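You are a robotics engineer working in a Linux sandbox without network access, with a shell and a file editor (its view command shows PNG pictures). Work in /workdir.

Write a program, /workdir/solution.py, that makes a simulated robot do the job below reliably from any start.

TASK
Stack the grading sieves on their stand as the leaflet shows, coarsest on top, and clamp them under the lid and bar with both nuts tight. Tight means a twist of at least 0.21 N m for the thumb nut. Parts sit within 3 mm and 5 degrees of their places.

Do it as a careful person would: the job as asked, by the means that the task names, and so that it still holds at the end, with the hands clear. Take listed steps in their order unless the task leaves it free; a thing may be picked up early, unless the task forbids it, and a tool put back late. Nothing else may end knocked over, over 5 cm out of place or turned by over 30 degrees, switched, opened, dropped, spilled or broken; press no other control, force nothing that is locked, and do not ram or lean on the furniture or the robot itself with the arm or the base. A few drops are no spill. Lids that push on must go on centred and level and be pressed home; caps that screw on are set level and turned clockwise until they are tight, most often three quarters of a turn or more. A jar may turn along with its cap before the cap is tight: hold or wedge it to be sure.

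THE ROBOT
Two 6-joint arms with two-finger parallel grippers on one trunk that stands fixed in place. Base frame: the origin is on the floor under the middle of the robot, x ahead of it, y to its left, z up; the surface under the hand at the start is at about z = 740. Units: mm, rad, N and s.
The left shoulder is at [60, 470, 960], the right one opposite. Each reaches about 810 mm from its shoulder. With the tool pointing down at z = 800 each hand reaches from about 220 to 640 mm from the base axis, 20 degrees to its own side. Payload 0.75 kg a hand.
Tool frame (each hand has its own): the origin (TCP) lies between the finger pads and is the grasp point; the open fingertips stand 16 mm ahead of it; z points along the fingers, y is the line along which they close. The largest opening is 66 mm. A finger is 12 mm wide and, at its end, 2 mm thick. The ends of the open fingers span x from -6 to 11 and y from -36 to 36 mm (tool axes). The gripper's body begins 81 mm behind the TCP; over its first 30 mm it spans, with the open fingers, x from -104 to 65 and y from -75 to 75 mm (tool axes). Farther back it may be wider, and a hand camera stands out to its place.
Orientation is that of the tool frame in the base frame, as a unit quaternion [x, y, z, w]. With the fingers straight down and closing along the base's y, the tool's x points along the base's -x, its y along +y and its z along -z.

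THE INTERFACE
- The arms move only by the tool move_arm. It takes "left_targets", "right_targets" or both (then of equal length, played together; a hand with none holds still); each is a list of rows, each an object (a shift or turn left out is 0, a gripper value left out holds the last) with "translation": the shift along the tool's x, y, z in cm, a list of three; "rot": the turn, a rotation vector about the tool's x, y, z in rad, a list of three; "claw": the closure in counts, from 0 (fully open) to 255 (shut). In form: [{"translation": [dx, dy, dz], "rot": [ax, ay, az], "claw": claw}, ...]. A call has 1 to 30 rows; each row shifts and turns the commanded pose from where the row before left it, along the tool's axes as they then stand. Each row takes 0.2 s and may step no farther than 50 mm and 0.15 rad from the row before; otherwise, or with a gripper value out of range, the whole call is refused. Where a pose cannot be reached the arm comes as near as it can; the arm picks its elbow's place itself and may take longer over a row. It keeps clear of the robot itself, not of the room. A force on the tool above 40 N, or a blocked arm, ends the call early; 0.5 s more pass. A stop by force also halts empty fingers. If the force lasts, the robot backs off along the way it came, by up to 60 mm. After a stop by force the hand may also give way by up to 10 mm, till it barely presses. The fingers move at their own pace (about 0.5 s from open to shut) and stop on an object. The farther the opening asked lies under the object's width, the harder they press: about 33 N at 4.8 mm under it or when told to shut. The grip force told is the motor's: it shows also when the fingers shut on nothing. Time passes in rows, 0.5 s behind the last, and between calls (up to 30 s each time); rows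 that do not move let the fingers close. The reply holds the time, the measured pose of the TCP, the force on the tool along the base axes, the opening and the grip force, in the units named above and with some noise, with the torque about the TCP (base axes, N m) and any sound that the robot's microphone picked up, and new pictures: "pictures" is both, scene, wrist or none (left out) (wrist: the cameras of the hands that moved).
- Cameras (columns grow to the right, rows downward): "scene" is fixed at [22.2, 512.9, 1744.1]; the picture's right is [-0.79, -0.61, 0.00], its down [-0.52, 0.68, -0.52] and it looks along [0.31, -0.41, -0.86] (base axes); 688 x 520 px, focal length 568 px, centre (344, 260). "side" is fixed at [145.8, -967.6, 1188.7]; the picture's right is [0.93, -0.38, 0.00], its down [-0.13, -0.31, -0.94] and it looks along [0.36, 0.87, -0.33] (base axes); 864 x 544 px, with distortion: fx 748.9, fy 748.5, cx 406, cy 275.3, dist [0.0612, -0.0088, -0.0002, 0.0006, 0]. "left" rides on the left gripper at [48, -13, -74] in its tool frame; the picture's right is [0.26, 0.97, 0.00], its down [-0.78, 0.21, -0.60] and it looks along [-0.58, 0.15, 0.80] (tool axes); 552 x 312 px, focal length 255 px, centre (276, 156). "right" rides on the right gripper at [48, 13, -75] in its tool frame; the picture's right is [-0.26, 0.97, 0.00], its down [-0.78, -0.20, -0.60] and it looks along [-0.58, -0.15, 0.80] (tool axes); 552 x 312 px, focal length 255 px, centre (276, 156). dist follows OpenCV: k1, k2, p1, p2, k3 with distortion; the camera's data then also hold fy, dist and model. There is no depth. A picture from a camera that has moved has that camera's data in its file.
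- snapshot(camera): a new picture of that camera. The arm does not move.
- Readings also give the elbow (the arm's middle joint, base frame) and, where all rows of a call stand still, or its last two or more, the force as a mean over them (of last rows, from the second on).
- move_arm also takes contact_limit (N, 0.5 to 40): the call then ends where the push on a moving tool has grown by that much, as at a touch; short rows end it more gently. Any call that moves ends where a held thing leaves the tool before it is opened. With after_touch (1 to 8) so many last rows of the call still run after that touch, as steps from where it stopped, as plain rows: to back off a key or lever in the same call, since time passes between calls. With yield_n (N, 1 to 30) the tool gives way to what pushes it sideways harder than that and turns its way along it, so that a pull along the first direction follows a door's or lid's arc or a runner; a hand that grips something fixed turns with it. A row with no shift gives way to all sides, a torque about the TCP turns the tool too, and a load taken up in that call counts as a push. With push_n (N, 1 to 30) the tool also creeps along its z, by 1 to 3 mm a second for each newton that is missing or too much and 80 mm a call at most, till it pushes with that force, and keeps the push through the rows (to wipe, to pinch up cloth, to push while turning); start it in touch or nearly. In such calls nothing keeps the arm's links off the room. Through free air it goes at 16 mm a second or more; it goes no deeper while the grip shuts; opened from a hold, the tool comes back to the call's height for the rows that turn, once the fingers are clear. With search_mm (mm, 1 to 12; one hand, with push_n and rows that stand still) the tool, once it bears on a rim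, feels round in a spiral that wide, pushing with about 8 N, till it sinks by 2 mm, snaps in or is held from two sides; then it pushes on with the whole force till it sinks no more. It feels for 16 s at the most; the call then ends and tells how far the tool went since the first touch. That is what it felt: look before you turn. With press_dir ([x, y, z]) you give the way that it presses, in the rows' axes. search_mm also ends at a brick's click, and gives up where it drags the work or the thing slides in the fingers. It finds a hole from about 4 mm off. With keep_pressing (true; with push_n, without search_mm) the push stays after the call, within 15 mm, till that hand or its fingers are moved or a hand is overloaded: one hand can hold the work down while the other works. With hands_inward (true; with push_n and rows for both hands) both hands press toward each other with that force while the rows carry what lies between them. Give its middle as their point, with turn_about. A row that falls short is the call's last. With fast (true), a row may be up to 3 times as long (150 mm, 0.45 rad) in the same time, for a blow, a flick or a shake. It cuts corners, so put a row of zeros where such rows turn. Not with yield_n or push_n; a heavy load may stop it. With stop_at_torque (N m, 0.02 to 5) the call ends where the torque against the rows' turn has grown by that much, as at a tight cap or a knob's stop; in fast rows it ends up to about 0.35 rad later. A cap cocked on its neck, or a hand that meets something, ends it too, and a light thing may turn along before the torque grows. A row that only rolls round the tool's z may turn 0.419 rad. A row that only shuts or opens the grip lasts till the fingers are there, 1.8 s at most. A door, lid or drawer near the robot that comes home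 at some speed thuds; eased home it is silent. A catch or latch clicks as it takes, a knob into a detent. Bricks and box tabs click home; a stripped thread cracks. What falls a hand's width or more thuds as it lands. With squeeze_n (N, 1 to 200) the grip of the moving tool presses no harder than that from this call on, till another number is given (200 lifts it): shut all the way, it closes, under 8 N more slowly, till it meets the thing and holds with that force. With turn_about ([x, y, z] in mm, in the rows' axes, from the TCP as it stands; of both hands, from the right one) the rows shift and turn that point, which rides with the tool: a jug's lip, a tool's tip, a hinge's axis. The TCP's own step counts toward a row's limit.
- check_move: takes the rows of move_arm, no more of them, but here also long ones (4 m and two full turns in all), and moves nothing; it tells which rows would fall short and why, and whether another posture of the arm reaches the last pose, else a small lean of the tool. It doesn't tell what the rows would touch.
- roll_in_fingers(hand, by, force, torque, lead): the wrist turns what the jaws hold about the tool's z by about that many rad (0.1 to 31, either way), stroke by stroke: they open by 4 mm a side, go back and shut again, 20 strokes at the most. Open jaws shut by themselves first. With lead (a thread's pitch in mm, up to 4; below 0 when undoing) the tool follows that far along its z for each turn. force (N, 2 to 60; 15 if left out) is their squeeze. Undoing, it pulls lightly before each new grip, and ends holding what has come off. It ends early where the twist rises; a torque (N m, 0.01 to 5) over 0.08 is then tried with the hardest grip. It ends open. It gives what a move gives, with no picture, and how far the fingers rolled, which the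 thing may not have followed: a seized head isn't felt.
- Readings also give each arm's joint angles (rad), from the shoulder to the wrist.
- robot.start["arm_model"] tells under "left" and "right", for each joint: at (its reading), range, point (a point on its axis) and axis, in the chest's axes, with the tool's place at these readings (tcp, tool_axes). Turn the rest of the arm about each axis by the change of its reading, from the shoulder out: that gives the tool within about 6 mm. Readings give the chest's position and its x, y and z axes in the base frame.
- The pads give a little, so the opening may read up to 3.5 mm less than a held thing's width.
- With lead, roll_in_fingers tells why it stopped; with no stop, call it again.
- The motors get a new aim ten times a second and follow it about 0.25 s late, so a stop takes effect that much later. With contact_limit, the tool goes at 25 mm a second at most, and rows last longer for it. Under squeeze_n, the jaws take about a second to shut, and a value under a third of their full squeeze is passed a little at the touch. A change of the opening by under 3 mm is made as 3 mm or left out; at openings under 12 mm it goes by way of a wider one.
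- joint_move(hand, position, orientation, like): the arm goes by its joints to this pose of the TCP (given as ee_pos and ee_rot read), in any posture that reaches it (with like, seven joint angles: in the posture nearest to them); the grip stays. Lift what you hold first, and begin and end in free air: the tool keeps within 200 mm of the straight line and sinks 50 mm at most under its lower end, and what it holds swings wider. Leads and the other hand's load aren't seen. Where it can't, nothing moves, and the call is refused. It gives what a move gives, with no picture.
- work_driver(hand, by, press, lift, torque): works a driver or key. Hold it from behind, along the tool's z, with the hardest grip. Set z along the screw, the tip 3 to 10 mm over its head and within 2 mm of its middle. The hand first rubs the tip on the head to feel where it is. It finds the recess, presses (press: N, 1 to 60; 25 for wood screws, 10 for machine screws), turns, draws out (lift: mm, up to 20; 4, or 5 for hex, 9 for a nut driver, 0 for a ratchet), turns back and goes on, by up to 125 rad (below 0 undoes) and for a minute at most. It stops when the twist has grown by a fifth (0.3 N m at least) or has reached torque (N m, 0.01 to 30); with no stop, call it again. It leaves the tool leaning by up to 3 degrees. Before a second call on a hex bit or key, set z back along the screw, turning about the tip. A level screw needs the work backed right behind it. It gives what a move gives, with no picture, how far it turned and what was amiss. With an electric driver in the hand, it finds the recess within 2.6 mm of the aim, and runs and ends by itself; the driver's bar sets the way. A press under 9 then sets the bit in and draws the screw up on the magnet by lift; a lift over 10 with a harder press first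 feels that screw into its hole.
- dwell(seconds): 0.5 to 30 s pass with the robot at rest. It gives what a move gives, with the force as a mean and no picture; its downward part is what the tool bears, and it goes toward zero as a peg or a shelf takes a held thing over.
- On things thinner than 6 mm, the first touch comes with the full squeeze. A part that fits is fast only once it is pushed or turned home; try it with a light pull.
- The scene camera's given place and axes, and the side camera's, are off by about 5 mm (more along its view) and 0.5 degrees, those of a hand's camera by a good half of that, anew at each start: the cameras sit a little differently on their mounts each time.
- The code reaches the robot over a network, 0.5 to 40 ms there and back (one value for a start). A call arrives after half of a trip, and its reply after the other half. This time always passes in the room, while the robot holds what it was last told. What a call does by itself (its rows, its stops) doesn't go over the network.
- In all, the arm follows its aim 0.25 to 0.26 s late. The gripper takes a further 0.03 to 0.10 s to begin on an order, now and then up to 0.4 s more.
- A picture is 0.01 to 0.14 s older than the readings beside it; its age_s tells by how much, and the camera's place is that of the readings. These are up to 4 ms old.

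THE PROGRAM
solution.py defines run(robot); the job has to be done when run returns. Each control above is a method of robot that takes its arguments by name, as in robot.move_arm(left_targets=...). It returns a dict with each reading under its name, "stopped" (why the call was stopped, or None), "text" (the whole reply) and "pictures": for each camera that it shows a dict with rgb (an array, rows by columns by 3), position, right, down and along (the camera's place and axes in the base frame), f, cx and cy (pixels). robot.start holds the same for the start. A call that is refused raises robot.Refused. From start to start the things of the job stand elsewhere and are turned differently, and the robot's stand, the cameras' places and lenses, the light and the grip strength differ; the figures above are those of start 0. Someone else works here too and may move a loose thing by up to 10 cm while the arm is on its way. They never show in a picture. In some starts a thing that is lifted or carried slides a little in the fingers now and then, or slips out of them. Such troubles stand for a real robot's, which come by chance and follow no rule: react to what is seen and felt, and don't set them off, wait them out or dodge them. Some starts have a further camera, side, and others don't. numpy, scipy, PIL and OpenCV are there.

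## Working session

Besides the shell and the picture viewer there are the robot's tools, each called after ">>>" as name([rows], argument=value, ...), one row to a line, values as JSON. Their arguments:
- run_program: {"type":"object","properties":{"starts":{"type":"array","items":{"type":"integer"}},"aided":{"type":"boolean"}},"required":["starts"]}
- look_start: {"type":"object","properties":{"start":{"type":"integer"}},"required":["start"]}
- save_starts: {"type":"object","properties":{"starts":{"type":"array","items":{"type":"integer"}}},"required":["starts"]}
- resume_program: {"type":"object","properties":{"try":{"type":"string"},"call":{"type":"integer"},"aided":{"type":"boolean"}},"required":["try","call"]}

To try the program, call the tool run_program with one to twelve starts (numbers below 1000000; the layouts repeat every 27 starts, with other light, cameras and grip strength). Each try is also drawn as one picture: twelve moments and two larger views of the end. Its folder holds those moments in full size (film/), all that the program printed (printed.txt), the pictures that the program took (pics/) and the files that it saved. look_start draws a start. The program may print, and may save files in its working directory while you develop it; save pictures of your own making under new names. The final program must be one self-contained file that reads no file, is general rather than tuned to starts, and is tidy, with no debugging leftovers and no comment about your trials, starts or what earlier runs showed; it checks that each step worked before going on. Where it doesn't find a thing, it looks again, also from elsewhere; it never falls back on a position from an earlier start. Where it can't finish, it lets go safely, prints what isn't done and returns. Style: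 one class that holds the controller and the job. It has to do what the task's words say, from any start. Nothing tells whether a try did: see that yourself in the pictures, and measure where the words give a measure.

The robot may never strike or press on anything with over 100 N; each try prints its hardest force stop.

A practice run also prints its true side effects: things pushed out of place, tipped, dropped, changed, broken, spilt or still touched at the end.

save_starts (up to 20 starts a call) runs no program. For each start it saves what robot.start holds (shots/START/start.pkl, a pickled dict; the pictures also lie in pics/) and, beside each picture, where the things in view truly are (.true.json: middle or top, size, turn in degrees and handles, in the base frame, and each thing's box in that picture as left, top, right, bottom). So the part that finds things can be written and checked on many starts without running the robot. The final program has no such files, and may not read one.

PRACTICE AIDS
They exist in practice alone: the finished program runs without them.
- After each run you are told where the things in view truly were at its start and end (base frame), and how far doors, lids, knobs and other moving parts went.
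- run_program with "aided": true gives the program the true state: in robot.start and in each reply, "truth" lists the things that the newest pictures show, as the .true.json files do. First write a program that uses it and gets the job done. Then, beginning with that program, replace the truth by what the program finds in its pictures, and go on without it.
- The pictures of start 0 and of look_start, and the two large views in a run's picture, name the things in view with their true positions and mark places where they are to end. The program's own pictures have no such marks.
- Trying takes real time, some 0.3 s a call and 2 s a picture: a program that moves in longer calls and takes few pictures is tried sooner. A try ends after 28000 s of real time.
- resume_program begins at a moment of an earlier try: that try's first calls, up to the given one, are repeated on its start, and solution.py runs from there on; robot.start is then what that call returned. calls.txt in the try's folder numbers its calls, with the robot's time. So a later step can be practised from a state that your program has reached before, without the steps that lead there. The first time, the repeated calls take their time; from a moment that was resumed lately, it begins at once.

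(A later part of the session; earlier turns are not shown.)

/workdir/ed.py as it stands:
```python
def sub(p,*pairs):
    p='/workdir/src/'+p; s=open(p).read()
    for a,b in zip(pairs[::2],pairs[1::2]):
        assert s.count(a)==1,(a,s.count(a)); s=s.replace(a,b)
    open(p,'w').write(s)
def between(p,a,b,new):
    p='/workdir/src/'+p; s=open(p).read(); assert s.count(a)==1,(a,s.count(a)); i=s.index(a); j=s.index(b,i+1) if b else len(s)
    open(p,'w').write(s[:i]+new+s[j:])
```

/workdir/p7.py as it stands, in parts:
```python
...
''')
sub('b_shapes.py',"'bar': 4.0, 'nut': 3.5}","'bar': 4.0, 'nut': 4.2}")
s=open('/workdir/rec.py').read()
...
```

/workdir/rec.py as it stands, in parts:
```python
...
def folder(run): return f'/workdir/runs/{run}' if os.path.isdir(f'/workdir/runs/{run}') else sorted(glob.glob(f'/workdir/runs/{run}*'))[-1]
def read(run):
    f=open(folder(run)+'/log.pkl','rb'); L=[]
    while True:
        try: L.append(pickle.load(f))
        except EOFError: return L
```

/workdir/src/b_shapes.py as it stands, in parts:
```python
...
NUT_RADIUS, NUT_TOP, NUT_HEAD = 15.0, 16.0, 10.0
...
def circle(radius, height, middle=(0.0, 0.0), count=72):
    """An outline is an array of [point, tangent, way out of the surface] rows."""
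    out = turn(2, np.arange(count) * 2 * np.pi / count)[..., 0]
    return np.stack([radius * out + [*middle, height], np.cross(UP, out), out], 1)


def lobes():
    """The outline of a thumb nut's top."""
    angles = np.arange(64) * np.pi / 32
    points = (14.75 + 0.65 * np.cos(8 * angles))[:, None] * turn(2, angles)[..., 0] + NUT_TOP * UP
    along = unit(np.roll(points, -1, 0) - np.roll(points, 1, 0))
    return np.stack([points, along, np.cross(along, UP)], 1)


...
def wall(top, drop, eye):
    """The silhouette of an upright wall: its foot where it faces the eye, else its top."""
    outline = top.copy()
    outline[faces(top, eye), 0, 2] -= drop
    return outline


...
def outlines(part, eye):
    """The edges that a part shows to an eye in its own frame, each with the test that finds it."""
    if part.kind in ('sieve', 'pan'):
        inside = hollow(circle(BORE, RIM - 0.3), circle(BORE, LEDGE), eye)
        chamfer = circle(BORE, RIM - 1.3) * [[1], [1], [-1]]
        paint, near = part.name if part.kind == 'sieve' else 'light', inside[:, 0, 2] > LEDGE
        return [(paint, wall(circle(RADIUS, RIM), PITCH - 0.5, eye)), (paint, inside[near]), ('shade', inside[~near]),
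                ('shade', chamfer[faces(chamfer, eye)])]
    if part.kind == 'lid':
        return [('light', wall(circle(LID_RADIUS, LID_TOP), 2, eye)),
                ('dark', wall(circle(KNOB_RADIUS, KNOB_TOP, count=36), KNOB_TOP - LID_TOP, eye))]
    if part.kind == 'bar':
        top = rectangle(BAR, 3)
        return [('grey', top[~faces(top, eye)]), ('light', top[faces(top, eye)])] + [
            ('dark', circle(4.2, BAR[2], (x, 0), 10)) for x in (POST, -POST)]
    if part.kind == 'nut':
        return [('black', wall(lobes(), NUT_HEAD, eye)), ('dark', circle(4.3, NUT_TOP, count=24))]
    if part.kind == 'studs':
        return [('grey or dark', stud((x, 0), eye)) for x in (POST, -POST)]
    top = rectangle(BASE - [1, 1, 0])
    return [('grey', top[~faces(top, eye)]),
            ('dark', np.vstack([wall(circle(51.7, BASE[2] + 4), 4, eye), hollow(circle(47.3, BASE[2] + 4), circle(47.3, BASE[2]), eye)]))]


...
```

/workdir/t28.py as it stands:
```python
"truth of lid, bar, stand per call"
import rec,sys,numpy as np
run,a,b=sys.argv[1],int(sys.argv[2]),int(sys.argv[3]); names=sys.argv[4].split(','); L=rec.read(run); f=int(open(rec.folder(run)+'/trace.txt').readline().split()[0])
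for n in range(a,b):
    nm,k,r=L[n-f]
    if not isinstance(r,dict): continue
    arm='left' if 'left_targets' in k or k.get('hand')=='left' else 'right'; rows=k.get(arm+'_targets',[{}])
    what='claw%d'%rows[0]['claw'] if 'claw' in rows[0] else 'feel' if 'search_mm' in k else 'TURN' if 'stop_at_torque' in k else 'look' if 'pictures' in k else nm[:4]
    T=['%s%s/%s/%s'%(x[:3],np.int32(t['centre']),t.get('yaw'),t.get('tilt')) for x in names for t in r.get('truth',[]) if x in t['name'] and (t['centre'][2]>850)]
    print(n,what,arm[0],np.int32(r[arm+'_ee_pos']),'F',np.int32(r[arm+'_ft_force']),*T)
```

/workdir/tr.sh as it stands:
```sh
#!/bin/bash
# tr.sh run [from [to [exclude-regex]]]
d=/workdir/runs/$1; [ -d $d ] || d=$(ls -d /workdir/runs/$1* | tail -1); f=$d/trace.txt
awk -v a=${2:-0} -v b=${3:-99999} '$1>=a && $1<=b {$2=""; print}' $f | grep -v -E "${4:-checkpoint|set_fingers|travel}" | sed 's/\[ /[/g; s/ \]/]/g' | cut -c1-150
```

```bash
cd /workdir && python - <<'E'
from ed import sub
sub('b_shapes.py',"[('black', wall(lobes(), NUT_HEAD, eye)), ('dark', circle(4.3, NUT_TOP, count=24))]","[('black or light', wall(lobes(), NUT_HEAD, eye)), ('dark or light', circle(4.3, NUT_TOP, count=24))]")
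E
cat > t40.py <<'E'
import rec,sys,re,numpy as np,os
for run in sys.argv[1:]:
    if not os.path.exists(rec.folder(run)+'/trace.txt'): continue
    tr=open(rec.folder(run)+'/trace.txt').read().split('\n'); L=None
    for a,b in zip(tr,tr[1:]):
        if 'sight lid' in a and 'hunt bar' in b and 'NONE' not in a+b:
            L=L or rec.read(run); n=int(a.split()[0]); T={t['name'].split()[-1]:np.array(t['centre']) for t in L[n][2]['truth'] if t['centre'][2]>850}
            g=lambda l:np.array(re.search(r'\[(.*?)\]',l).group(1).split(),float); ms=lambda l:re.search(r'm\d\.\d+ s\d\.\d+',l).group(0)
            print(run[9:],n,'seen',(g(a)-g(b))[:2],'lid-bar',(T['lid']-T['bar'])[:2],'lid-stand',(T['lid']-T.get('stand',T['lid']))[:2],ms(a),ms(b))
E
python t40.py $(ls runs | grep '^02[12]'); python sv.py 022_start22 2 0 436:lid 436:bar
```

```text
13 428 seen [-2.1 -0.7] lid-bar [-4. -1.] lid-stand [-3.  0.] m0.59 s0.53 m0.58 s0.58
13 533 seen [-1.6 -1. ] lid-bar [-2. -1.] lid-stand [-2.  0.] m0.58 s0.47 m0.70 s0.38
14 529 seen [ 2.1 -1.7] lid-bar [1. 0.] lid-stand [0. 0.] m0.43 s0.31 m0.63 s0.39
15 535 seen [ 1.5 -1.1] lid-bar [1. 0.] lid-stand [0. 0.] m0.44 s0.31 m0.74 s0.45
15 649 seen [-0.3 -0.2] lid-bar [0. 0.] lid-stand [ 0. -1.] m0.55 s0.49 m0.62 s0.48
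16 506 seen [ 7. -9.] lid-bar [ 7. -8.] lid-stand [ 0. -1.] m0.46 s0.34 m0.68 s0.58
17 421 seen [-2.5 -1.9] lid-bar [-3. -2.] lid-stand [-2. -1.] m0.51 s0.42 m0.81 s0.58
18 703 seen [-1.  -2.4] lid-bar [-3. -2.] lid-stand [-1. -2.] m0.59 s0.46 m0.91 s0.57
18 717 seen [-0.9 -2.4] lid-bar [-3. -2.] lid-stand [-1. -2.] m0.58 s0.46 m0.89 s0.56
18 821 seen [-1.3 -1.3] lid-bar [-2. -2.] lid-stand [-1. -2.] m0.52 s0.46 m0.64 s0.64
19 417 seen [-0.9  0.1] lid-bar [-2. -1.] lid-stand [-1.  0.] m0.55 s0.44 m0.56 s0.38
19 543 seen [-0.9 -0.1] lid-bar [-2.  0.] lid-stand [-2.  0.] m0.52 s0.43 m0.61 s0.55
20 414 seen [-1.   0.4] lid-bar [-2.  0.] lid-stand [-1. -1.] m0.54 s0.41 m0.53 s0.33
20 526 seen [-0.6 -0.4] lid-bar [-1.  0.] lid-stand [-1. -1.] m0.50 s0.40 m0.65 s0.51
21 425 seen [3.9 2.8] lid-bar [4. 2.] lid-stand [3. 1.] m0.48 s0.40 m0.67 s0.55
21 534 seen [4.2 2.2] lid-bar [3. 2.] lid-stand [2. 1.] m0.52 s0.44 m0.56 s0.41
22 436 seen [5.1 0.3] lid-bar [4. 0.] lid-stand [3. 0.] m0.53 s0.46 m0.72 s0.72
22 552 seen [4.8 0.8] lid-bar [4. 1.] lid-stand [3. 0.] m0.56 s0.44 m0.56 s0.31
```

View /workdir/v/a.png

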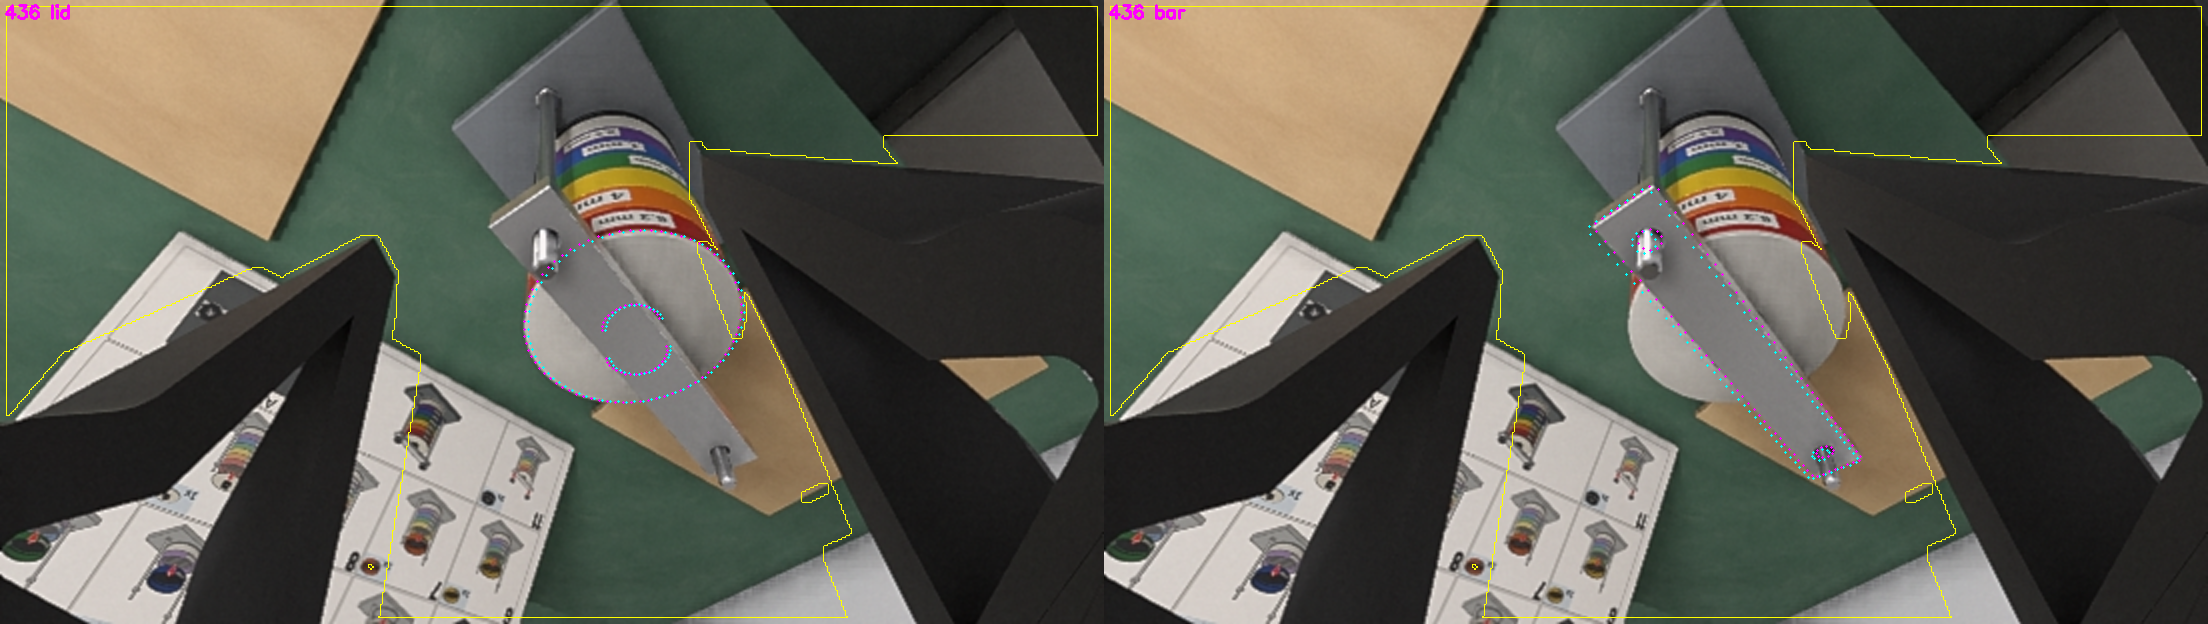

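```bash
cd /workdir && ./tr.sh 022_start21 350 395 'checkpoint|travel|set_f|held' | grep -v 'take\|grasp' | cut -c1-135 | tail -32; python t28.py 022_start21 376 390 lid,stand | cut -c1-120; python t28.py 022_start13 362 374 lid,stand | cut -c1-120
```

```text
355  sight studs [397.7 2.1 735.6] d[0.1 1.5 -1.5] t0.1 y86.3 m0.70 s0.70 err[-1.3 0.3 -3.9] T0/-93.0
359  sight red [399.8 3.4 888.3] d[0.7 1.3 -0.7] t0.1 y-137.8 m0.85 s0.62 err[-1.2 -0.6 -3.2] T0/135.0
362  sight lid [555.7 -369.7 745.4] d[0.1 -1.2 -2.6] t0.2 y0.0 m1.00 s0.81 err[-6.3 -2.6 -2.1] T0/-86.0
362  sight lid [555.7 -369.6 745.3] d[0.1 -1.1 -2.6] t0.5 y0.0 m1.00 s0.81 err[-6.4 -2.6 -2.2] T0/-86.0
364  sight lid [556.2 -369.8 746.4] d[0.5 -0.2 -1.6] t0.2 y0.0 m0.99 s0.69 err[-5.8 -2.8 -1.1] T0/-86.0
364  sight lid [556.2 -369.9 746.2] d[0.6 -0.2 0.7] t0.8 y0.0 m0.96 s0.68 err[-5.9 -2.7 -1.3] T0/-86.0
365  settle True 1 miss [0.5 1.6 -1.] [-0.1 -0.3 -0.] F [-8.7 -1.8 3.]
366  settle True 0 miss [-0.9 -0.4 -0.8] [-0.1 -0.2 0.2] F [-9. -2.5 5.6]
369  sight lid [555.3 -370.5 788.] d[0.7 -1.7 -0.5] t0.4 y0.4 m0.84 s0.40 err[-6.6 -3.5 -2.5] T1/-87.0
369  bring lid
372  sight lid [315.4 6.9 939.4] d[-0. -0.1 -0.1] t0.3 y86.1 m0.82 s0.39 err[-0.6 0.9 -4.1] T0/-1.0
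372  sight lid [315.4 6.8 939.4] d[-0. -0.1 -0.1] t0.3 y86.1 m0.82 s0.39 err[-0.7 0.9 -4.1] T0/-1.0
374  nest lid [0. 0. 0.]
375  sight lid [401.2 1.2 919.2] d[-0. 0. -0.] t0.5 y86.0 m0.80 s0.38 err[-0.8 0.3 -4.3] T1/-1.0
375  sight lid [401.2 1.2 919.1] d[-0. 0. -0.] t0.5 y86.0 m0.80 s0.38 err[-0.8 0.3 -4.4] T1/-1.0
379  settle True 4 miss [-0.8 -0.1 -1.1] [-0.1 -0. 0.] F [-0.1 -1.2 -6.4]
381  sight lid [401.1 4.6 910.1] d[-0.2 -0.2 0.] t0.4 y86.1 m0.80 s0.38 err[-1.8 0.5 -4.4] T0/-1.0
381  sight lid [401.1 4.3 909.7] d[-0.2 -0.5 -0.4] t2.7 y86.1 m0.83 s0.40 err[-1.7 0.8 -4.8] T0/-1.0
381  misfit lid 0.1 [0.1 -0.1 0.]
381  sway right [-2.8 -1.2 -0.]
382  sway right [-2. -0.5 -0.]
383  sway right [-1.6 0.6 -0.]
384  sway right [-1.9 0.8 -0.]
385  let_go
388  sight lid [401.7 3. 909.7] d[2.6 1.3 -0.2] t0.1 y86.5 m0.99 s0.70 err[-1.3 -0. -4.8] T0/0.0
388  sight lid [401.7 3. 909.7] d[2.6 1.3 -0.2] t0.2 y86.5 m0.99 s0.70 err[-1.3 -0. -4.8] T0/0.0
388  misfit lid -0.6 [0. -0. 0.]
389  mount bar
389  see_support bar plan(right lean 20 strain 1.2)
392  sight lid [400.7 3.5 910.4] d[-1. 0.5 0.1] t0.2 y86.5 m0.96 s0.96 err[-2.2 0.5 -4.1] T0/0.0
392  sight studs [397.8 2.4 735.2] d[0.4 -1.5 -1.2] t0.1 y86.4 m0.68 s0.68 err[-1.2 0.6 -4.3] T0/-93.0
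394  sight lid [400.6 3.4 910.1] d[-0.1 -0.1 -0.3] t0.2 y86.5 m1.00 s0.77 err[-2.4 0.4 -4.4] T0/0.0
376 move r [398   9 949] F [1 2 1] lid[401   4 936]/-1.0/0 sta[399   2 854]/-93.0/0
377 move r [396   9 949] F [-2 -2 -6] lid[399   4 937]/-1.0/0 sta[399   2 854]/-93.0/0
378 move r [399   7 948] F [ 3  3 -3] lid[401   2 936]/-1.0/0 sta[399   2 854]/-93.0/0
379 move r [398   8 951] F [ 0 -1 -6] lid[401   3 939]/-1.0/0 sta[399   2 854]/-93.0/0
380 move r [400   9 939] F [ 5  5 10] lid[403   4 927]/-1.0/0 sta[399   2 854]/-93.0/0
381 look r [400   9 939] F [ 4  4 10] lid[403   4 927]/-1.0/0 sta[399   2 854]/-93.0/0
382 move r [399   8 939] F [1 0 6] lid[402   3 927]/-1.0/0 sta[399   2 854]/-93.0/0
383 move r [398   7 939] F [2 0 6] lid[401   2 927]/-1.0/0 sta[399   2 854]/-93.0/0
384 move r [398   7 939] F [2 1 7] lid[401   2 927]/-1.0/0 sta[399   2 854]/-93.0/0
385 move r [397   7 939] F [-1 -2  5] lid[400   2 927]/-1.0/0 sta[399   2 854]/-93.0/0
386 claw54 r [392   9 938] F [ 0 -1  7] lid[403   3 927]/0.0/0 sta[399   2 854]/-93.0/0
387 move r [393   2 970] F [ 0  1 -5] lid[403   3 927]/0.0/0 sta[399   2 854]/-93.0/0
388 look r [394   2 972] F [ 0  0 -5] lid[403   3 927]/0.0/0 sta[399   2 854]/-93.0/0
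389 move r [324   6 970] F [ 8 14  1] lid[403   3 927]/0.0/0 sta[399   2 854]/-93.0/0
362 move r [400  22 948] F [12 16  1] lid[400  33 936]/120.0/0 sta[398  31 854]/-110.0/0
363 move r [400  22 950] F [11 13 -1] lid[399  33 938]/121.0/0 sta[398  31 854]/-110.0/0
364 move r [401  22 940] F [ 5  7 12] lid[400  33 927]/121.0/0 sta[398  31 854]/-110.0/0
365 look r [401  22 940] F [ 6  8 10] lid[400  33 927]/120.0/0 sta[398  31 854]/-110.0/0
366 move r [401  21 940] F [4 6 7] lid[400  32 927]/120.0/0 sta[398  31 854]/-110.0/0
367 move r [400  21 940] F [5 8 8] lid[399  32 927]/120.0/0 sta[398  31 854]/-110.0/0
368 move r [398  18 939] F [ 0 -3  5] lid[397  29 927]/120.0/0 sta[398  31 854]/-110.0/0
369 move r [398  18 940] F [1 2 7] lid[397  29 927]/120.0/0 sta[398  31 854]/-110.0/0
370 claw54 r [398  18 939] F [4 6 2] lid[395  31 927]/120.0/0 sta[398  31 854]/-110.0/0
371 move r [396  13 971] F [ 2  2 -5] lid[395  31 927]/120.0/0 sta[398  31 854]/-110.0/0
372 look r [396  13 972] F [ 4  6 -2] lid[395  31 927]/120.0/0 sta[398  31 854]/-110.0/0
373 move r [330  36 968] F [ 9 15  2] lid[395  31 927]/120.0/0 sta[398  31 854]/-110.0/0
```

```bash
cd /workdir && wc -l src/*.py && cat src/c_motion.py
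```

```text
  127 src/a_kin.py
  254 src/b_shapes.py
  195 src/c_motion.py
  340 src/d_vision.py
  168 src/e_plan.py
  194 src/f_handle.py
  159 src/g_stand.py
  323 src/h_job.py
 1760 total


class SieveStacker:
    """Sees the table, moves the arms and does the job. A step that fails raises RuntimeError."""

    def __init__(self, robot):
        self.robot, self.now = robot, robot.start
        self.arms = [self.new_arm('left', -1), self.new_arm('right', 1)]
        self.stand = self.new_part('stand', 'stand')
        self.layers = [self.new_part('pan', 'pan')] + [self.new_part('sieve', name) for name in SIEVES]
        self.layers += [self.new_part('lid', 'lid'), self.new_part('bar', 'bar')]
        self.nuts = [self.new_part('nut', name) for name in ('first nut', 'second nut')]
        self.parts = self.layers + self.nuts
        self.held = None            # the part in a hand and its pose in that tool's frame
        self.active = self.arms[0]  # the arm whose turn it is
        self.observer = None        # the arm whose camera last measured the stack
        self.room = None            # the table, the boards and what stands on them
        self.gains, self.sightings = {}, []

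    def new_arm(self, name, sign):
        arm = SimpleNamespace(name=name, sign=sign, shoulder=np.array([60.0, -470.0 * sign, 960.0]),
                              error=np.zeros(12), sense=np.zeros(6), offset=None, parked=False, unsure=True)
        arm.aim, arm.sent = self.reading(arm), self.read_pose(arm)
        tcp, tool = forward(arm, arm.aim)
        eye, axes = camera_pose(self.now['pictures'][name])
        arm.mount = tool.T @ (eye - tcp), tool.T @ axes
        return arm

    @staticmethod
    def new_part(kind, name):
        return SimpleNamespace(kind=kind, name=name, place=None, axes=np.eye(3), mark=None,
                               lost=False, relays=0, seated=False, side=0, tight=False)

    # ----- readings -----

    def reading(self, arm):
        return np.array(self.now[arm.name + '_joint angles'])[DRIVEN]

    def read_pose(self, arm):
        return np.array(self.now[arm.name + '_ee_pos']), Rotation.from_quat(self.now[arm.name + '_ee_rot']).as_matrix()

    def opening(self, arm):
        return self.now[arm.name + '_width']

    def joints(self, arm):
        """The joint angles with their zero errors taken out."""
        return self.reading(arm) + arm.error[:6]

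    def pose(self, arm):
        return forward(arm, self.joints(arm))

    # ----- moving -----

    def send(self, arm, rows, **options):
        """Play rows on one arm; False if they were cut short."""
        for first in range(0, len(rows), 30):
            self.now = self.robot.move_arm(**{arm.name + '_targets': rows[first:first + 30]}, **options)
            if self.now['stopped']:
                arm.aim, arm.sent, arm.sense, arm.unsure = self.reading(arm), self.read_pose(arm), np.zeros(6), True
                if self.held and 'left the tool' in self.now['stopped']:
                    self.lose()
                return False
        return True

    def resume(self, arm):
        """In free air, make the robot's commanded pose the one that the rows are reckoned from, if that is in doubt."""
        if arm.unsure:
            arm.unsure = False
            self.now = self.robot.joint_move(hand=arm.name, position=list(arm.sent[0]), like=list(np.insert(arm.aim, 2, 0)),
                                             orientation=list(Rotation.from_matrix(arm.sent[1]).as_quat()))

    def drive(self, arm, aims, step=40.0, **options):
        """Command a run of joint angles, as rows no longer than step."""
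        rows = []
        for aim in aims:
            places, axes = forward(arm, np.linspace(arm.aim, aim, 13))
            shift = np.linalg.norm(np.diff(places, axis=0), axis=1).max()
            swing = np.linalg.norm(to_vector(axes[:-1].transpose(0, 2, 1) @ axes[1:]), axis=1).max()
            count = int(12 * max(shift / step, swing / 0.135)) + 1
            for place, tool in zip(*forward(arm, np.linspace(arm.aim, aim, count + 1)[1:])):
                rows.append({'translation': list(arm.sent[1].T @ (place - arm.sent[0]) / 10),
                             'rot': list(to_vector(arm.sent[1].T @ tool))})
                arm.sent = place, tool
            arm.aim = aim
        return self.send(arm, rows, **options)

    @staticmethod
    def load(arm, joints):
        """How much each joint's sag and friction grow with the arm's reach."""
        return np.array([1, apart(links(arm, joints)[2][3], arm.shoulder) / 500, 1, 1, 1, 1])

    def move(self, arm, path, step=40.0, **options):
        """Go through true joint angles, aiming each joint ahead by its sag and friction."""
        aims, last = [], self.joints(arm)
        for joints in path:
            if joints is None:
                raise RuntimeError(f'the {arm.name} arm cannot reach that far')
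            sense = np.where(abs(joints - last) > 0.003, np.sign(joints - last), arm.sense)
            if (sense != arm.sense).any():
                aims.append(last - arm.error[:6] + (sense * PLAY - SAG) * self.load(arm, last))
            aims.append(joints - arm.error[:6] + (sense * PLAY - SAG) * self.load(arm, joints))
            arm.sense, last = sense, joints
        arm.parked = False
        return self.drive(arm, aims, step, **options)

    def slide(self, arm, place, axes, step=15.0, **options):
        """Go to a pose in a straight line."""
        start, tool = self.pose(arm)
        swing = to_vector(axes @ tool.T)
        shares = np.linspace(0, 1, int(np.linalg.norm(place - start) / 30) + 2)[1:]
        path = [inverse(arm, start + share * (place - start), from_vector(share * swing) @ tool) for share in shares]
        return self.move(arm, path, step, **options)

    def nudge(self, arm, change, **options):
        """Turn joints by small angles, taking up the play of those that reverse."""
        sense = np.where(change != 0, np.sign(change), arm.sense)
        play = 0.7 * (sense - arm.sense) * PLAY * self.load(arm, arm.aim)
        arm.sense = sense
        return self.drive(arm, [arm.aim + change + play], 15.0, **options)

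    def settle(self, arm, place, axes, across=1.0, height=2.0, point=np.zeros(3), yaw=0.03, tries=6):
        """Bring a point of the tool to its place within these limits, moving as few of the sticky joints as will do."""
        weights = np.array([1 / across, 1 / across, 1 / height, 50, 50, 1.4 / yaw])
        for _ in range(tries):
            tcp, tool = self.pose(arm)
            miss = np.r_[place + axes @ point - tcp - tool @ point, to_vector(axes @ tool.T)] * weights
            if np.hypot(*miss[:2]) < 1 and abs(miss[2]) < 1 and abs(miss[3:]).max() < 1.4:
                return True
            rows = jacobian(arm, self.joints(arm), tcp + tool @ point) * weights[:, None]
            choices = []
            for choice in range(1, 64):
                used = rows * (choice >> np.arange(6) & 1)
                change = np.linalg.solve(used.T @ used + np.eye(6), used.T @ miss)
                jitter = used * np.array([2, 3, 3, 3, 3, 2]) / 1000
                choices.append((((used @ change - miss) ** 2).sum() + (jitter ** 2).sum(), change))
            change = min(choices, key=lambda choice: choice[0])[1]
            if not self.nudge(arm, change * min(1, 0.06 / max(abs(change).max(), 1e-6))):
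                break
        return False

    def fine_moves(self, arm):
        """The joint changes that shift the held part by 1 mm along x, y and z; the level ones by the finer joints alone."""
        rows = jacobian(arm, self.joints(arm), self.held_pose().place)
        fine = np.linalg.pinv(rows * np.c_[[1, 1, 0.3, 30, 30, 150]] * FINE)
        return np.array([fine[:, 0] * FINE, fine[:, 1] * FINE, np.linalg.pinv(rows)[:, 2]])

    def sway(self, arm, shift):
        """Move the held part sideways by a few millimetres at most."""
        self.nudge(arm, unit(shift) * min(np.linalg.norm(shift), 4) @ self.fine_moves(arm))

    def feel(self, arm, width):
        """Press down lightly and let the robot feel round for a hole."""
        place, axes = arm.sent
        if self.send(arm, [STILL] * 2, push_n=5, search_mm=width, press_dir=list(-self.pose(arm)[1][2])):
            arm.sent, arm.unsure = (np.r_[place[:2], self.read_pose(arm)[0][2]], axes), True
            arm.aim = inverse(arm, *arm.sent)

    def roll(self, arm, angle, pace, **options):
        """Turn the tool about its own axis, clockwise as seen from the wrist; False if it was stopped."""
        count, aim = int(abs(angle) / pace) + 1, arm.aim
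        arm.aim, arm.sent = aim + [0, 0, 0, 0, 0, arm.sign * angle], (arm.sent[0], arm.sent[1] @ turn(2, angle))
        if self.send(arm, [{'rot': [0, 0, angle / count]}] * count, **options):
            return True
        self.drive(arm, [np.r_[aim[:5], arm.aim[5]]])
        return False

    def set_fingers(self, arm, width, squeeze=200):
        """Open the fingers to about this width, or shut them; gives the opening that results."""
        self.send(arm, [{'claw': int(np.clip(255 * (1 - width / 66), 0, 255))}, STILL], squeeze_n=squeeze)
        return self.opening(arm)

    def look(self, arm):
        self.send(arm, [STILL], pictures='wrist')
        return self.develop(self.now, arm.name)

    def overlook(self):
        return self.develop(self.robot.snapshot(camera='scene'), 'scene')

    @staticmethod
    def posture(arm, bearing, reach, height, yaw=0, lean=0, bank=0):
        """Joint angles for a pose told from the shoulder, its angles in degrees toward the robot's middle."""
        place = arm.shoulder * [1, 1, 0] + reach * level(arm.sign * bearing * DEG) + height * UP
        return inverse(arm, place, pointing(arm.sign * (bearing + yaw) * DEG, lean * DEG, arm.sign * bank * DEG))

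    def park(self, arm):
        if not arm.parked:
            self.travel(arm, self.posture(arm, 15, 250, 1040))
            arm.parked = arm.unsure = True

    def take_turn(self, arm):
        """Get the other arm out of this one's way."""
        for other in self.arms:
            if other is not arm:
                self.park(other)
        self.active = arm
```

```bash
cd /workdir && cat src/h_job.py
```

```text
    # ----- stacking -----

    def support(self, part):
        """What a part is to rest on."""
        if part.kind == 'nut':
            return self.layers[-1]
        index = [layer is part for layer in self.layers].index(True)
        return self.layers[index - 1] if index else self.stand

    def seat(self, part):
        """Where a part's foot belongs; for a nut, where the thread takes it."""
        if part.kind == 'bar':
            return self.stand.place + COLLAR * UP
        support = self.support(part)
        return support.place + STEP[part.kind] * UP + part.side * POST * support.axes[:, 0]

    def misfit(self, part, pose, seat):
        """How high the worse side of a part stands over its seat, and the level way to its low side."""
        slope = pose.axes[:, 2] * [1, 1, 0] * {'bar': POST, 'nut': NUT_RADIUS}.get(part.kind, BORE)
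        return pose.place[2] - seat[2] + np.linalg.norm(slope), slope / max(np.linalg.norm(slope), 1.5)

    def sits(self, part, pose, slack=1):
        """Whether a part at this pose is down in its seat."""
        seat = self.seat(part)
        near, over = apart(pose.place, seat) < (10 if part.kind in ('bar', 'nut') else 5), self.misfit(part, pose, seat)[0]
        return near and over < slack * CAUGHT[part.kind] and (part.kind != 'nut' or over > -5)

    def shift_stack(self, by):
        for thing in [self.stand] + [part for part in self.parts if part.seated]:
            thing.place = thing.place + by

    def hand_over(self, arm):
        """Put the stack where this arm's calibration has it."""
        if arm.offset is not None:
            self.shift_stack(arm.offset - self.observer.offset)
            self.observer = arm

    def move_stack(self, top, fit):
        """Move all of the stack to where its top part was seen."""
        self.shift_stack(fit.place - top.place)
        top.axes = turn(2, heading(fit.axes[:, 0]))
        if top.kind == 'bar':
            self.stand.place, self.stand.axes = top.place - COLLAR * UP, top.axes
            for nut in self.nuts:
                if nut.seated:
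                    nut.place = np.r_[self.seat(nut)[:2], nut.place[2]]

    def see_top(self, view, top):
        """Measure the top of the stack."""
        fit = top.kind != 'bar' and self.sight(view, top, top, (5, 5, 3, 0.005, 0.005, 0.02), least=0.15)
        fit = fit or self.hunt([view], top, 20, 0.2)
        if fit is None:
            self.stand.lost = True
            raise RuntimeError(f'the {top.name} is not at its place')
        self.move_stack(top, fit)

    def find_stack(self):
        """Search for the stack from above; a top part that is not on it counts as lost."""
        seated = [part for part in self.layers if part.seated]
        if not seated:
            return self.find(self.stand)
        top, arm = seated[-1], self.nearest_arm(self.stand.place)
        self.take_turn(arm)
        self.set_fingers(arm, 66)
        self.hand_over(arm)
        views = [self.look_at(arm, top.place, yaw) for yaw in (0.5, -0.5)]
        fit = self.hunt(views, top, 20) or self.hunt(views, top, 100)
        if fit is None:
            top.seated, top.lost = False, True
            raise RuntimeError(f'the {top.name} is no longer on the stack')
        self.move_stack(top, fit)
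        base = top.kind != 'bar' and self.hunt(views, self.stand, 0)
        self.stand.axes, self.stand.lost = turn(2, heading((base or self.stand).axes[:, 0])), False

    def see_support(self, part, plan):
        """Measure what a part is to rest on with the empty hand, last from where that hand will bring the part."""
        arm, support, stand, lid = plan.arm, self.support(part), self.stand, self.layers[-2]
        self.take_turn(arm)
        self.set_fingers(arm, 66)
        self.hand_over(arm)
        before, axis = support.place, stand.place
        if part.kind == 'nut':
            view = self.look_at(arm, (lid.place + self.seat(part)) / 2)
            self.see_top(view, lid)
            self.see_top(view, support)
        tcp, tool = self.grip_pose(arm, part, self.seat(part) + (DEPTH[part.kind] + 30) * UP, plan.axes, plan.lean)
        if part.kind in ('lid', 'bar'):
            self.go(arm, (tcp - 90 * plan.axes[:, 0]) * [1, 1, 0] + (TABLE + STUD + 48) * UP, tool)
            view = self.look(arm)
            self.see_top(view, support)
            studs = self.sight(view, self.new_part('studs', 'studs'), stand, (3, 3, 1, 0.002, 0.002, 0.04), least=0.2)
            if studs:
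                stand.place, stand.axes = np.r_[studs.place[:2], stand.place[2]], turn(2, heading(studs.axes[:, 0]))
                plan.axes = stand.axes @ turn(2, np.pi * (stand.axes[:, 0] @ plan.axes[:, 0] < 0))
        self.enter(arm, tcp, tool)
        view = self.look(arm)
        self.leave(arm)
        if part.kind != 'nut':
            self.see_top(view, support)
        elif fit := self.sight(view, support, support, (2, 2, 0.3, 0.003, 0.003, 0.01), least=0.12):
            self.move_stack(support, fit)
        if arm.offset is None:
            arm.offset, self.observer = support.place - before + (self.observer.offset if self.observer else 0), arm
        elif part.kind == 'sieve' and apart(support.place, before) < 6:
            lean = (support.place - axis) * [1, 1, 0]
            stand.place = np.r_[axis[:2], stand.place[2]] + unit(lean) * max(np.linalg.norm(lean) - 3, 0)

    def bring(self, part, axes):
        """Carry the held part to just over its seat."""
        arm, mouth = self.held.arm, self.seat(part) + DEPTH[part.kind] * UP
        tcp, tool = self.tool_for(mouth + 25 * UP, axes)
        aside = 85 * self.way_out(arm, tcp)
        self.go(arm, tcp + aside, tool)
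        self.check_hold()
        if not self.held.seen:
            raise RuntimeError(f'it is unclear how the {part.name} sits in the fingers')
        self.slide(arm, *self.tool_for(mouth + 20 * UP, axes))
        self.slide(arm, *self.tool_for(mouth + 6 * UP, axes), 8.0)

    def nest(self, part, axes, offset):
        """Lower the held part into its support, trying a little aside where it catches, and true it over the stand."""
        arm, seat = self.held.arm, self.seat(part)
        mouth = seat + DEPTH[part.kind] * UP
        for attempt in range(8):
            self.check_hold()
            self.align(mouth + offset + 4 * UP, axes, 0.9)
            self.slide(arm, *self.tool_for(seat + offset - 2 * UP, axes), 4.0)
            self.check_hold()
            pose = self.held_pose()
            over, low_side = self.misfit(part, pose, seat)
            if over < CAUGHT[part.kind]:
                for _ in range({'pan': 0, 'sieve': 1, 'lid': 4}[part.kind]):
                    if apart(self.held_pose().place, self.stand.place) > 1:
                        self.sway(arm, (self.stand.place - self.held_pose().place) * [1, 1, 0])
                return
            hinted = np.linalg.norm(low_side) > 0.9 and attempt < 3
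            offset = offset + 2 * low_side if hinted else 2 * (1 + attempt // 5) * level(2.4 * attempt)
            self.slide(arm, *self.tool_for(mouth + offset + 6 * UP, axes), 8.0)
        raise RuntimeError(f'the {part.name} does not go into its seat')

    def slip_on(self, part, axes):
        """Slip the held bar or nut over the studs, feeling round for them on their tips."""
        arm, seat = self.held.arm, self.seat(part)
        mouth, inward = seat + DEPTH[part.kind] * UP, unit((arm.shoulder - seat) * [1, 1, 0])
        self.check_hold()
        for aside in (0.5, 2.5):
            if not self.held.seen:
                break
            self.align(mouth + aside * inward + 4 * UP, axes, 0.9)
            self.feel(arm, 2.5 if part.kind == 'nut' else 4)
            self.check_hold()
            pose = self.held_pose()
            if self.held.seen and self.sits(part, pose, 1 if part.kind == 'nut' else 3):
                return
            tcp, tool = self.pose(arm)
            self.slide(arm, tcp + (mouth[2] + 16 - pose.place[2]) * UP, tool, 6.0)
            self.resume(arm)
            self.slide(arm, *self.tool_for(mouth + 7 * UP, axes), 8.0)
        raise RuntimeError(f'the {part.name} does not go over the stud')

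    def plan_mount(self, part):
        """A way to take a part and seat it, after moving it nearer if need be."""
        arms = [self.nearest_arm(self.seat(part))] if part.kind == 'nut' else self.arms
        for relays in range(4):
            plan = self.plan(part, self.seat(part), self.stand.axes, arms, STEEPEST[part.kind])
            if plan and plan.strain < 7 + 4 * relays:
                return plan
            self.shift(part, self.nearest_arm(self.seat(part)))
        raise RuntimeError(f'no arm can bring the {part.name} to its place')

    def mount(self, part):
        """Take a part, set it on the stack and see that it sits."""
        plan, offset = self.plan_mount(part), np.zeros(3)
        self.see_support(part, plan)
        self.take(part, plan)
        self.bring(part, plan.axes)
        for _ in range(3):
            if part.kind in ('bar', 'nut'):
                self.slip_on(part, plan.axes)
            else:
                self.nest(part, plan.axes, offset)
            fit = self.sight_lying(self.let_go(), part, part)
            if fit is None:
                raise RuntimeError(f'the {part.name} is not at its place')
            part.place, part.axes = fit.place, fit.axes
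            if self.sits(part, fit):
                part.place, part.axes, part.seated = np.r_[fit.place[:2], self.seat(part)[2]], turn(2, heading(fit.axes[:, 0])), True
                return self.leave(plan.arm)
            offset = offset + 1.5 * self.misfit(part, fit, self.seat(part))[1]
            self.grasp(part, plan, DEPTH[part.kind] + 4)
        raise RuntimeError(f'the {part.name} does not stay in its seat')

    # ----- clamping -----

    def over_nut(self, arm, nut, rise):
        """Joint angles for an upright hand round a nut, with the wrist wound back."""
        place = nut.place * [1, 1, 0] + (self.layers[-1].place[2] + BAR[2] + 21.5 + rise) * UP
        joints = inverse(arm, place, pointing(heading(place - arm.shoulder)))
        if joints is None:
            raise RuntimeError(f'the {nut.name} is out of reach')
        return np.r_[joints[:5], -arm.sign * STROKE / 2]

    def see_nut(self, arm, nut):
        fit = self.sight(self.look(arm), nut, nut, (3, 3, 3, 0.01, 0.01, 0.1), least=0.2)
        if fit is None:
            raise RuntimeError(f'the {nut.name} is not on its stud')
        self.shift_stack((fit.place - nut.place) * [1, 1, 0])
        nut.place = fit.place

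    def centre_camera(self, arm, nut):
        """Take out the camera's sideways error, by which a nut seems to move when the wrist turns half round."""
        places = []
        for angle in (np.pi, -np.pi):
            self.roll(arm, angle, 0.4)
            self.see_nut(arm, nut)
            places.append(nut.place)
        error = (places[1] - places[0]) / 2 * [1, 1, 0]
        arm.error[6:9] -= self.pose(arm)[1].T @ error
        self.shift_stack(-error)

    def stroke(self, arm, nut, angle, pace, squeeze=200):
        """Grip a nut, turn it, let go and wind back; True if it resisted."""
        self.settle(arm, *forward(arm, self.over_nut(arm, nut, 0)), 1.0, 1.5)
        if self.set_fingers(arm, 0, squeeze) < GRIPPED['nut']:
            raise RuntimeError(f'the fingers missed the {nut.name}')
        start = arm.aim[5]
        resisted = not self.roll(arm, angle, pace, stop_at_torque=TWIST)
        self.set_fingers(arm, OPENING['nut'])
        self.roll(arm, arm.sign * (start - arm.aim[5]), 0.4)
        self.see_nut(arm, nut)
        return resisted

    def tighten(self, nut):
        """Run a nut down with a light grip, which cannot rock the stand; then turn it hard till it resists twice over."""
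        arm = self.nearest_arm(nut.place)
        self.take_turn(arm)
        self.set_fingers(arm, OPENING['nut'])
        self.hand_over(arm)
        self.travel(arm, self.over_nut(arm, nut, 26))
        self.see_nut(arm, nut)
        self.move(arm, [self.over_nut(arm, nut, rise) for rise in (24, 0)], 8.0)
        self.centre_camera(arm, nut)
        for _ in range(7):
            self.stroke(arm, nut, STROKE, 0.3, squeeze=5)
        for _ in range(5):
            if self.stroke(arm, nut, STROKE, 0.2) and self.stroke(arm, nut, 0.8, 0.05):
                nut.tight = nut.place[2] < self.layers[-1].place[2] + BAR[2] + 4
                break
        self.move(arm, [self.over_nut(arm, nut, 24)], 15.0)
        if not nut.tight:
            raise RuntimeError(f'the {nut.name} does not run down tight')

    # ----- the job -----

    def carry_on(self):
        """Do whatever is still to do, in order."""
        if self.room is None:
            self.survey()
        if self.stand.lost or self.stand.place is None:
            self.find_stack()
        for part in self.parts:
            if part.lost:
                self.find(part)
        if not self.layers[0].seated:
            self.draw_stand()
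        for part in self.parts:
            if part.place is None:
                self.find(part)
            if not part.seated:
                if part.kind == 'nut':
                    part.side = self.stud_for(part, self.stand.place, heading(self.layers[-1].axes[:, 0]))
                self.mount(part)
            if part.kind == 'nut' and not part.tight:
                self.tighten(part)

    def recover(self):
        """Get the hand empty and clear after a step has failed."""
        arm = self.active
        if not self.held:
            self.set_fingers(arm, min(self.opening(arm) + 25, 66))
        tcp, tool = self.pose(arm)
        if self.gaps(arm, self.joints(arm), self.obstacles(), self.opening(arm), self.held).min() < 20:
            self.slide(arm, tcp + 25 * (UP if self.held else unit(UP - tool[:, 2])), tool)
        self.leave(arm)
        if self.held:
            self.set_aside()

    def put_down(self):
        """Lower a part that is still in the hand onto whatever lies under it, and let go."""
        if self.held:
            pose, prisms = self.held_pose(), np.reshape(self.obstacles(), (-1, 7))
            under = prism_gap(pose.place + hull(self.held.part) @ pose.axes.T, prisms).min(0) < 0
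            height = prisms[under, 2].max(initial=self.surface(pose.place))
            self.slide(self.held.arm, *self.tool_for(np.r_[pose.place[:2], min(height, pose.place[2])], pose.axes), 8.0)
            self.let_go()

    def attempt(self, *steps):
        """Do these steps; gives the setback that ended them, if any."""
        try:
            for step in steps:
                step()
        except Exception as trouble:
            print('Setback:', trouble)
            return str(trouble)

    def work(self):
        """Do the job, taking it up again after each setback that has not come too often; leave the hands empty and clear."""
        setbacks = [self.attempt(self.carry_on)]
        while setbacks[-1] is not None and len(setbacks) < 25 and setbacks.count(setbacks[-1]) < 5:
            setbacks.append(self.attempt(self.recover, self.carry_on))
        if setbacks[-1] is not None:
            self.attempt(self.recover)
            self.attempt(self.put_down)
        for arm in self.arms:
            self.attempt(lambda: self.park(arm))
        undone = [f'the {part.name} is not in place' for part in self.parts if not part.seated]
        undone += [f'the {nut.name} is not tight' for nut in self.nuts if not nut.tight]
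        print('Not done: ' + '; '.join(undone) if undone else 'The sieves are stacked and clamped.')


def run(robot):
    SieveStacker(robot).work()
```

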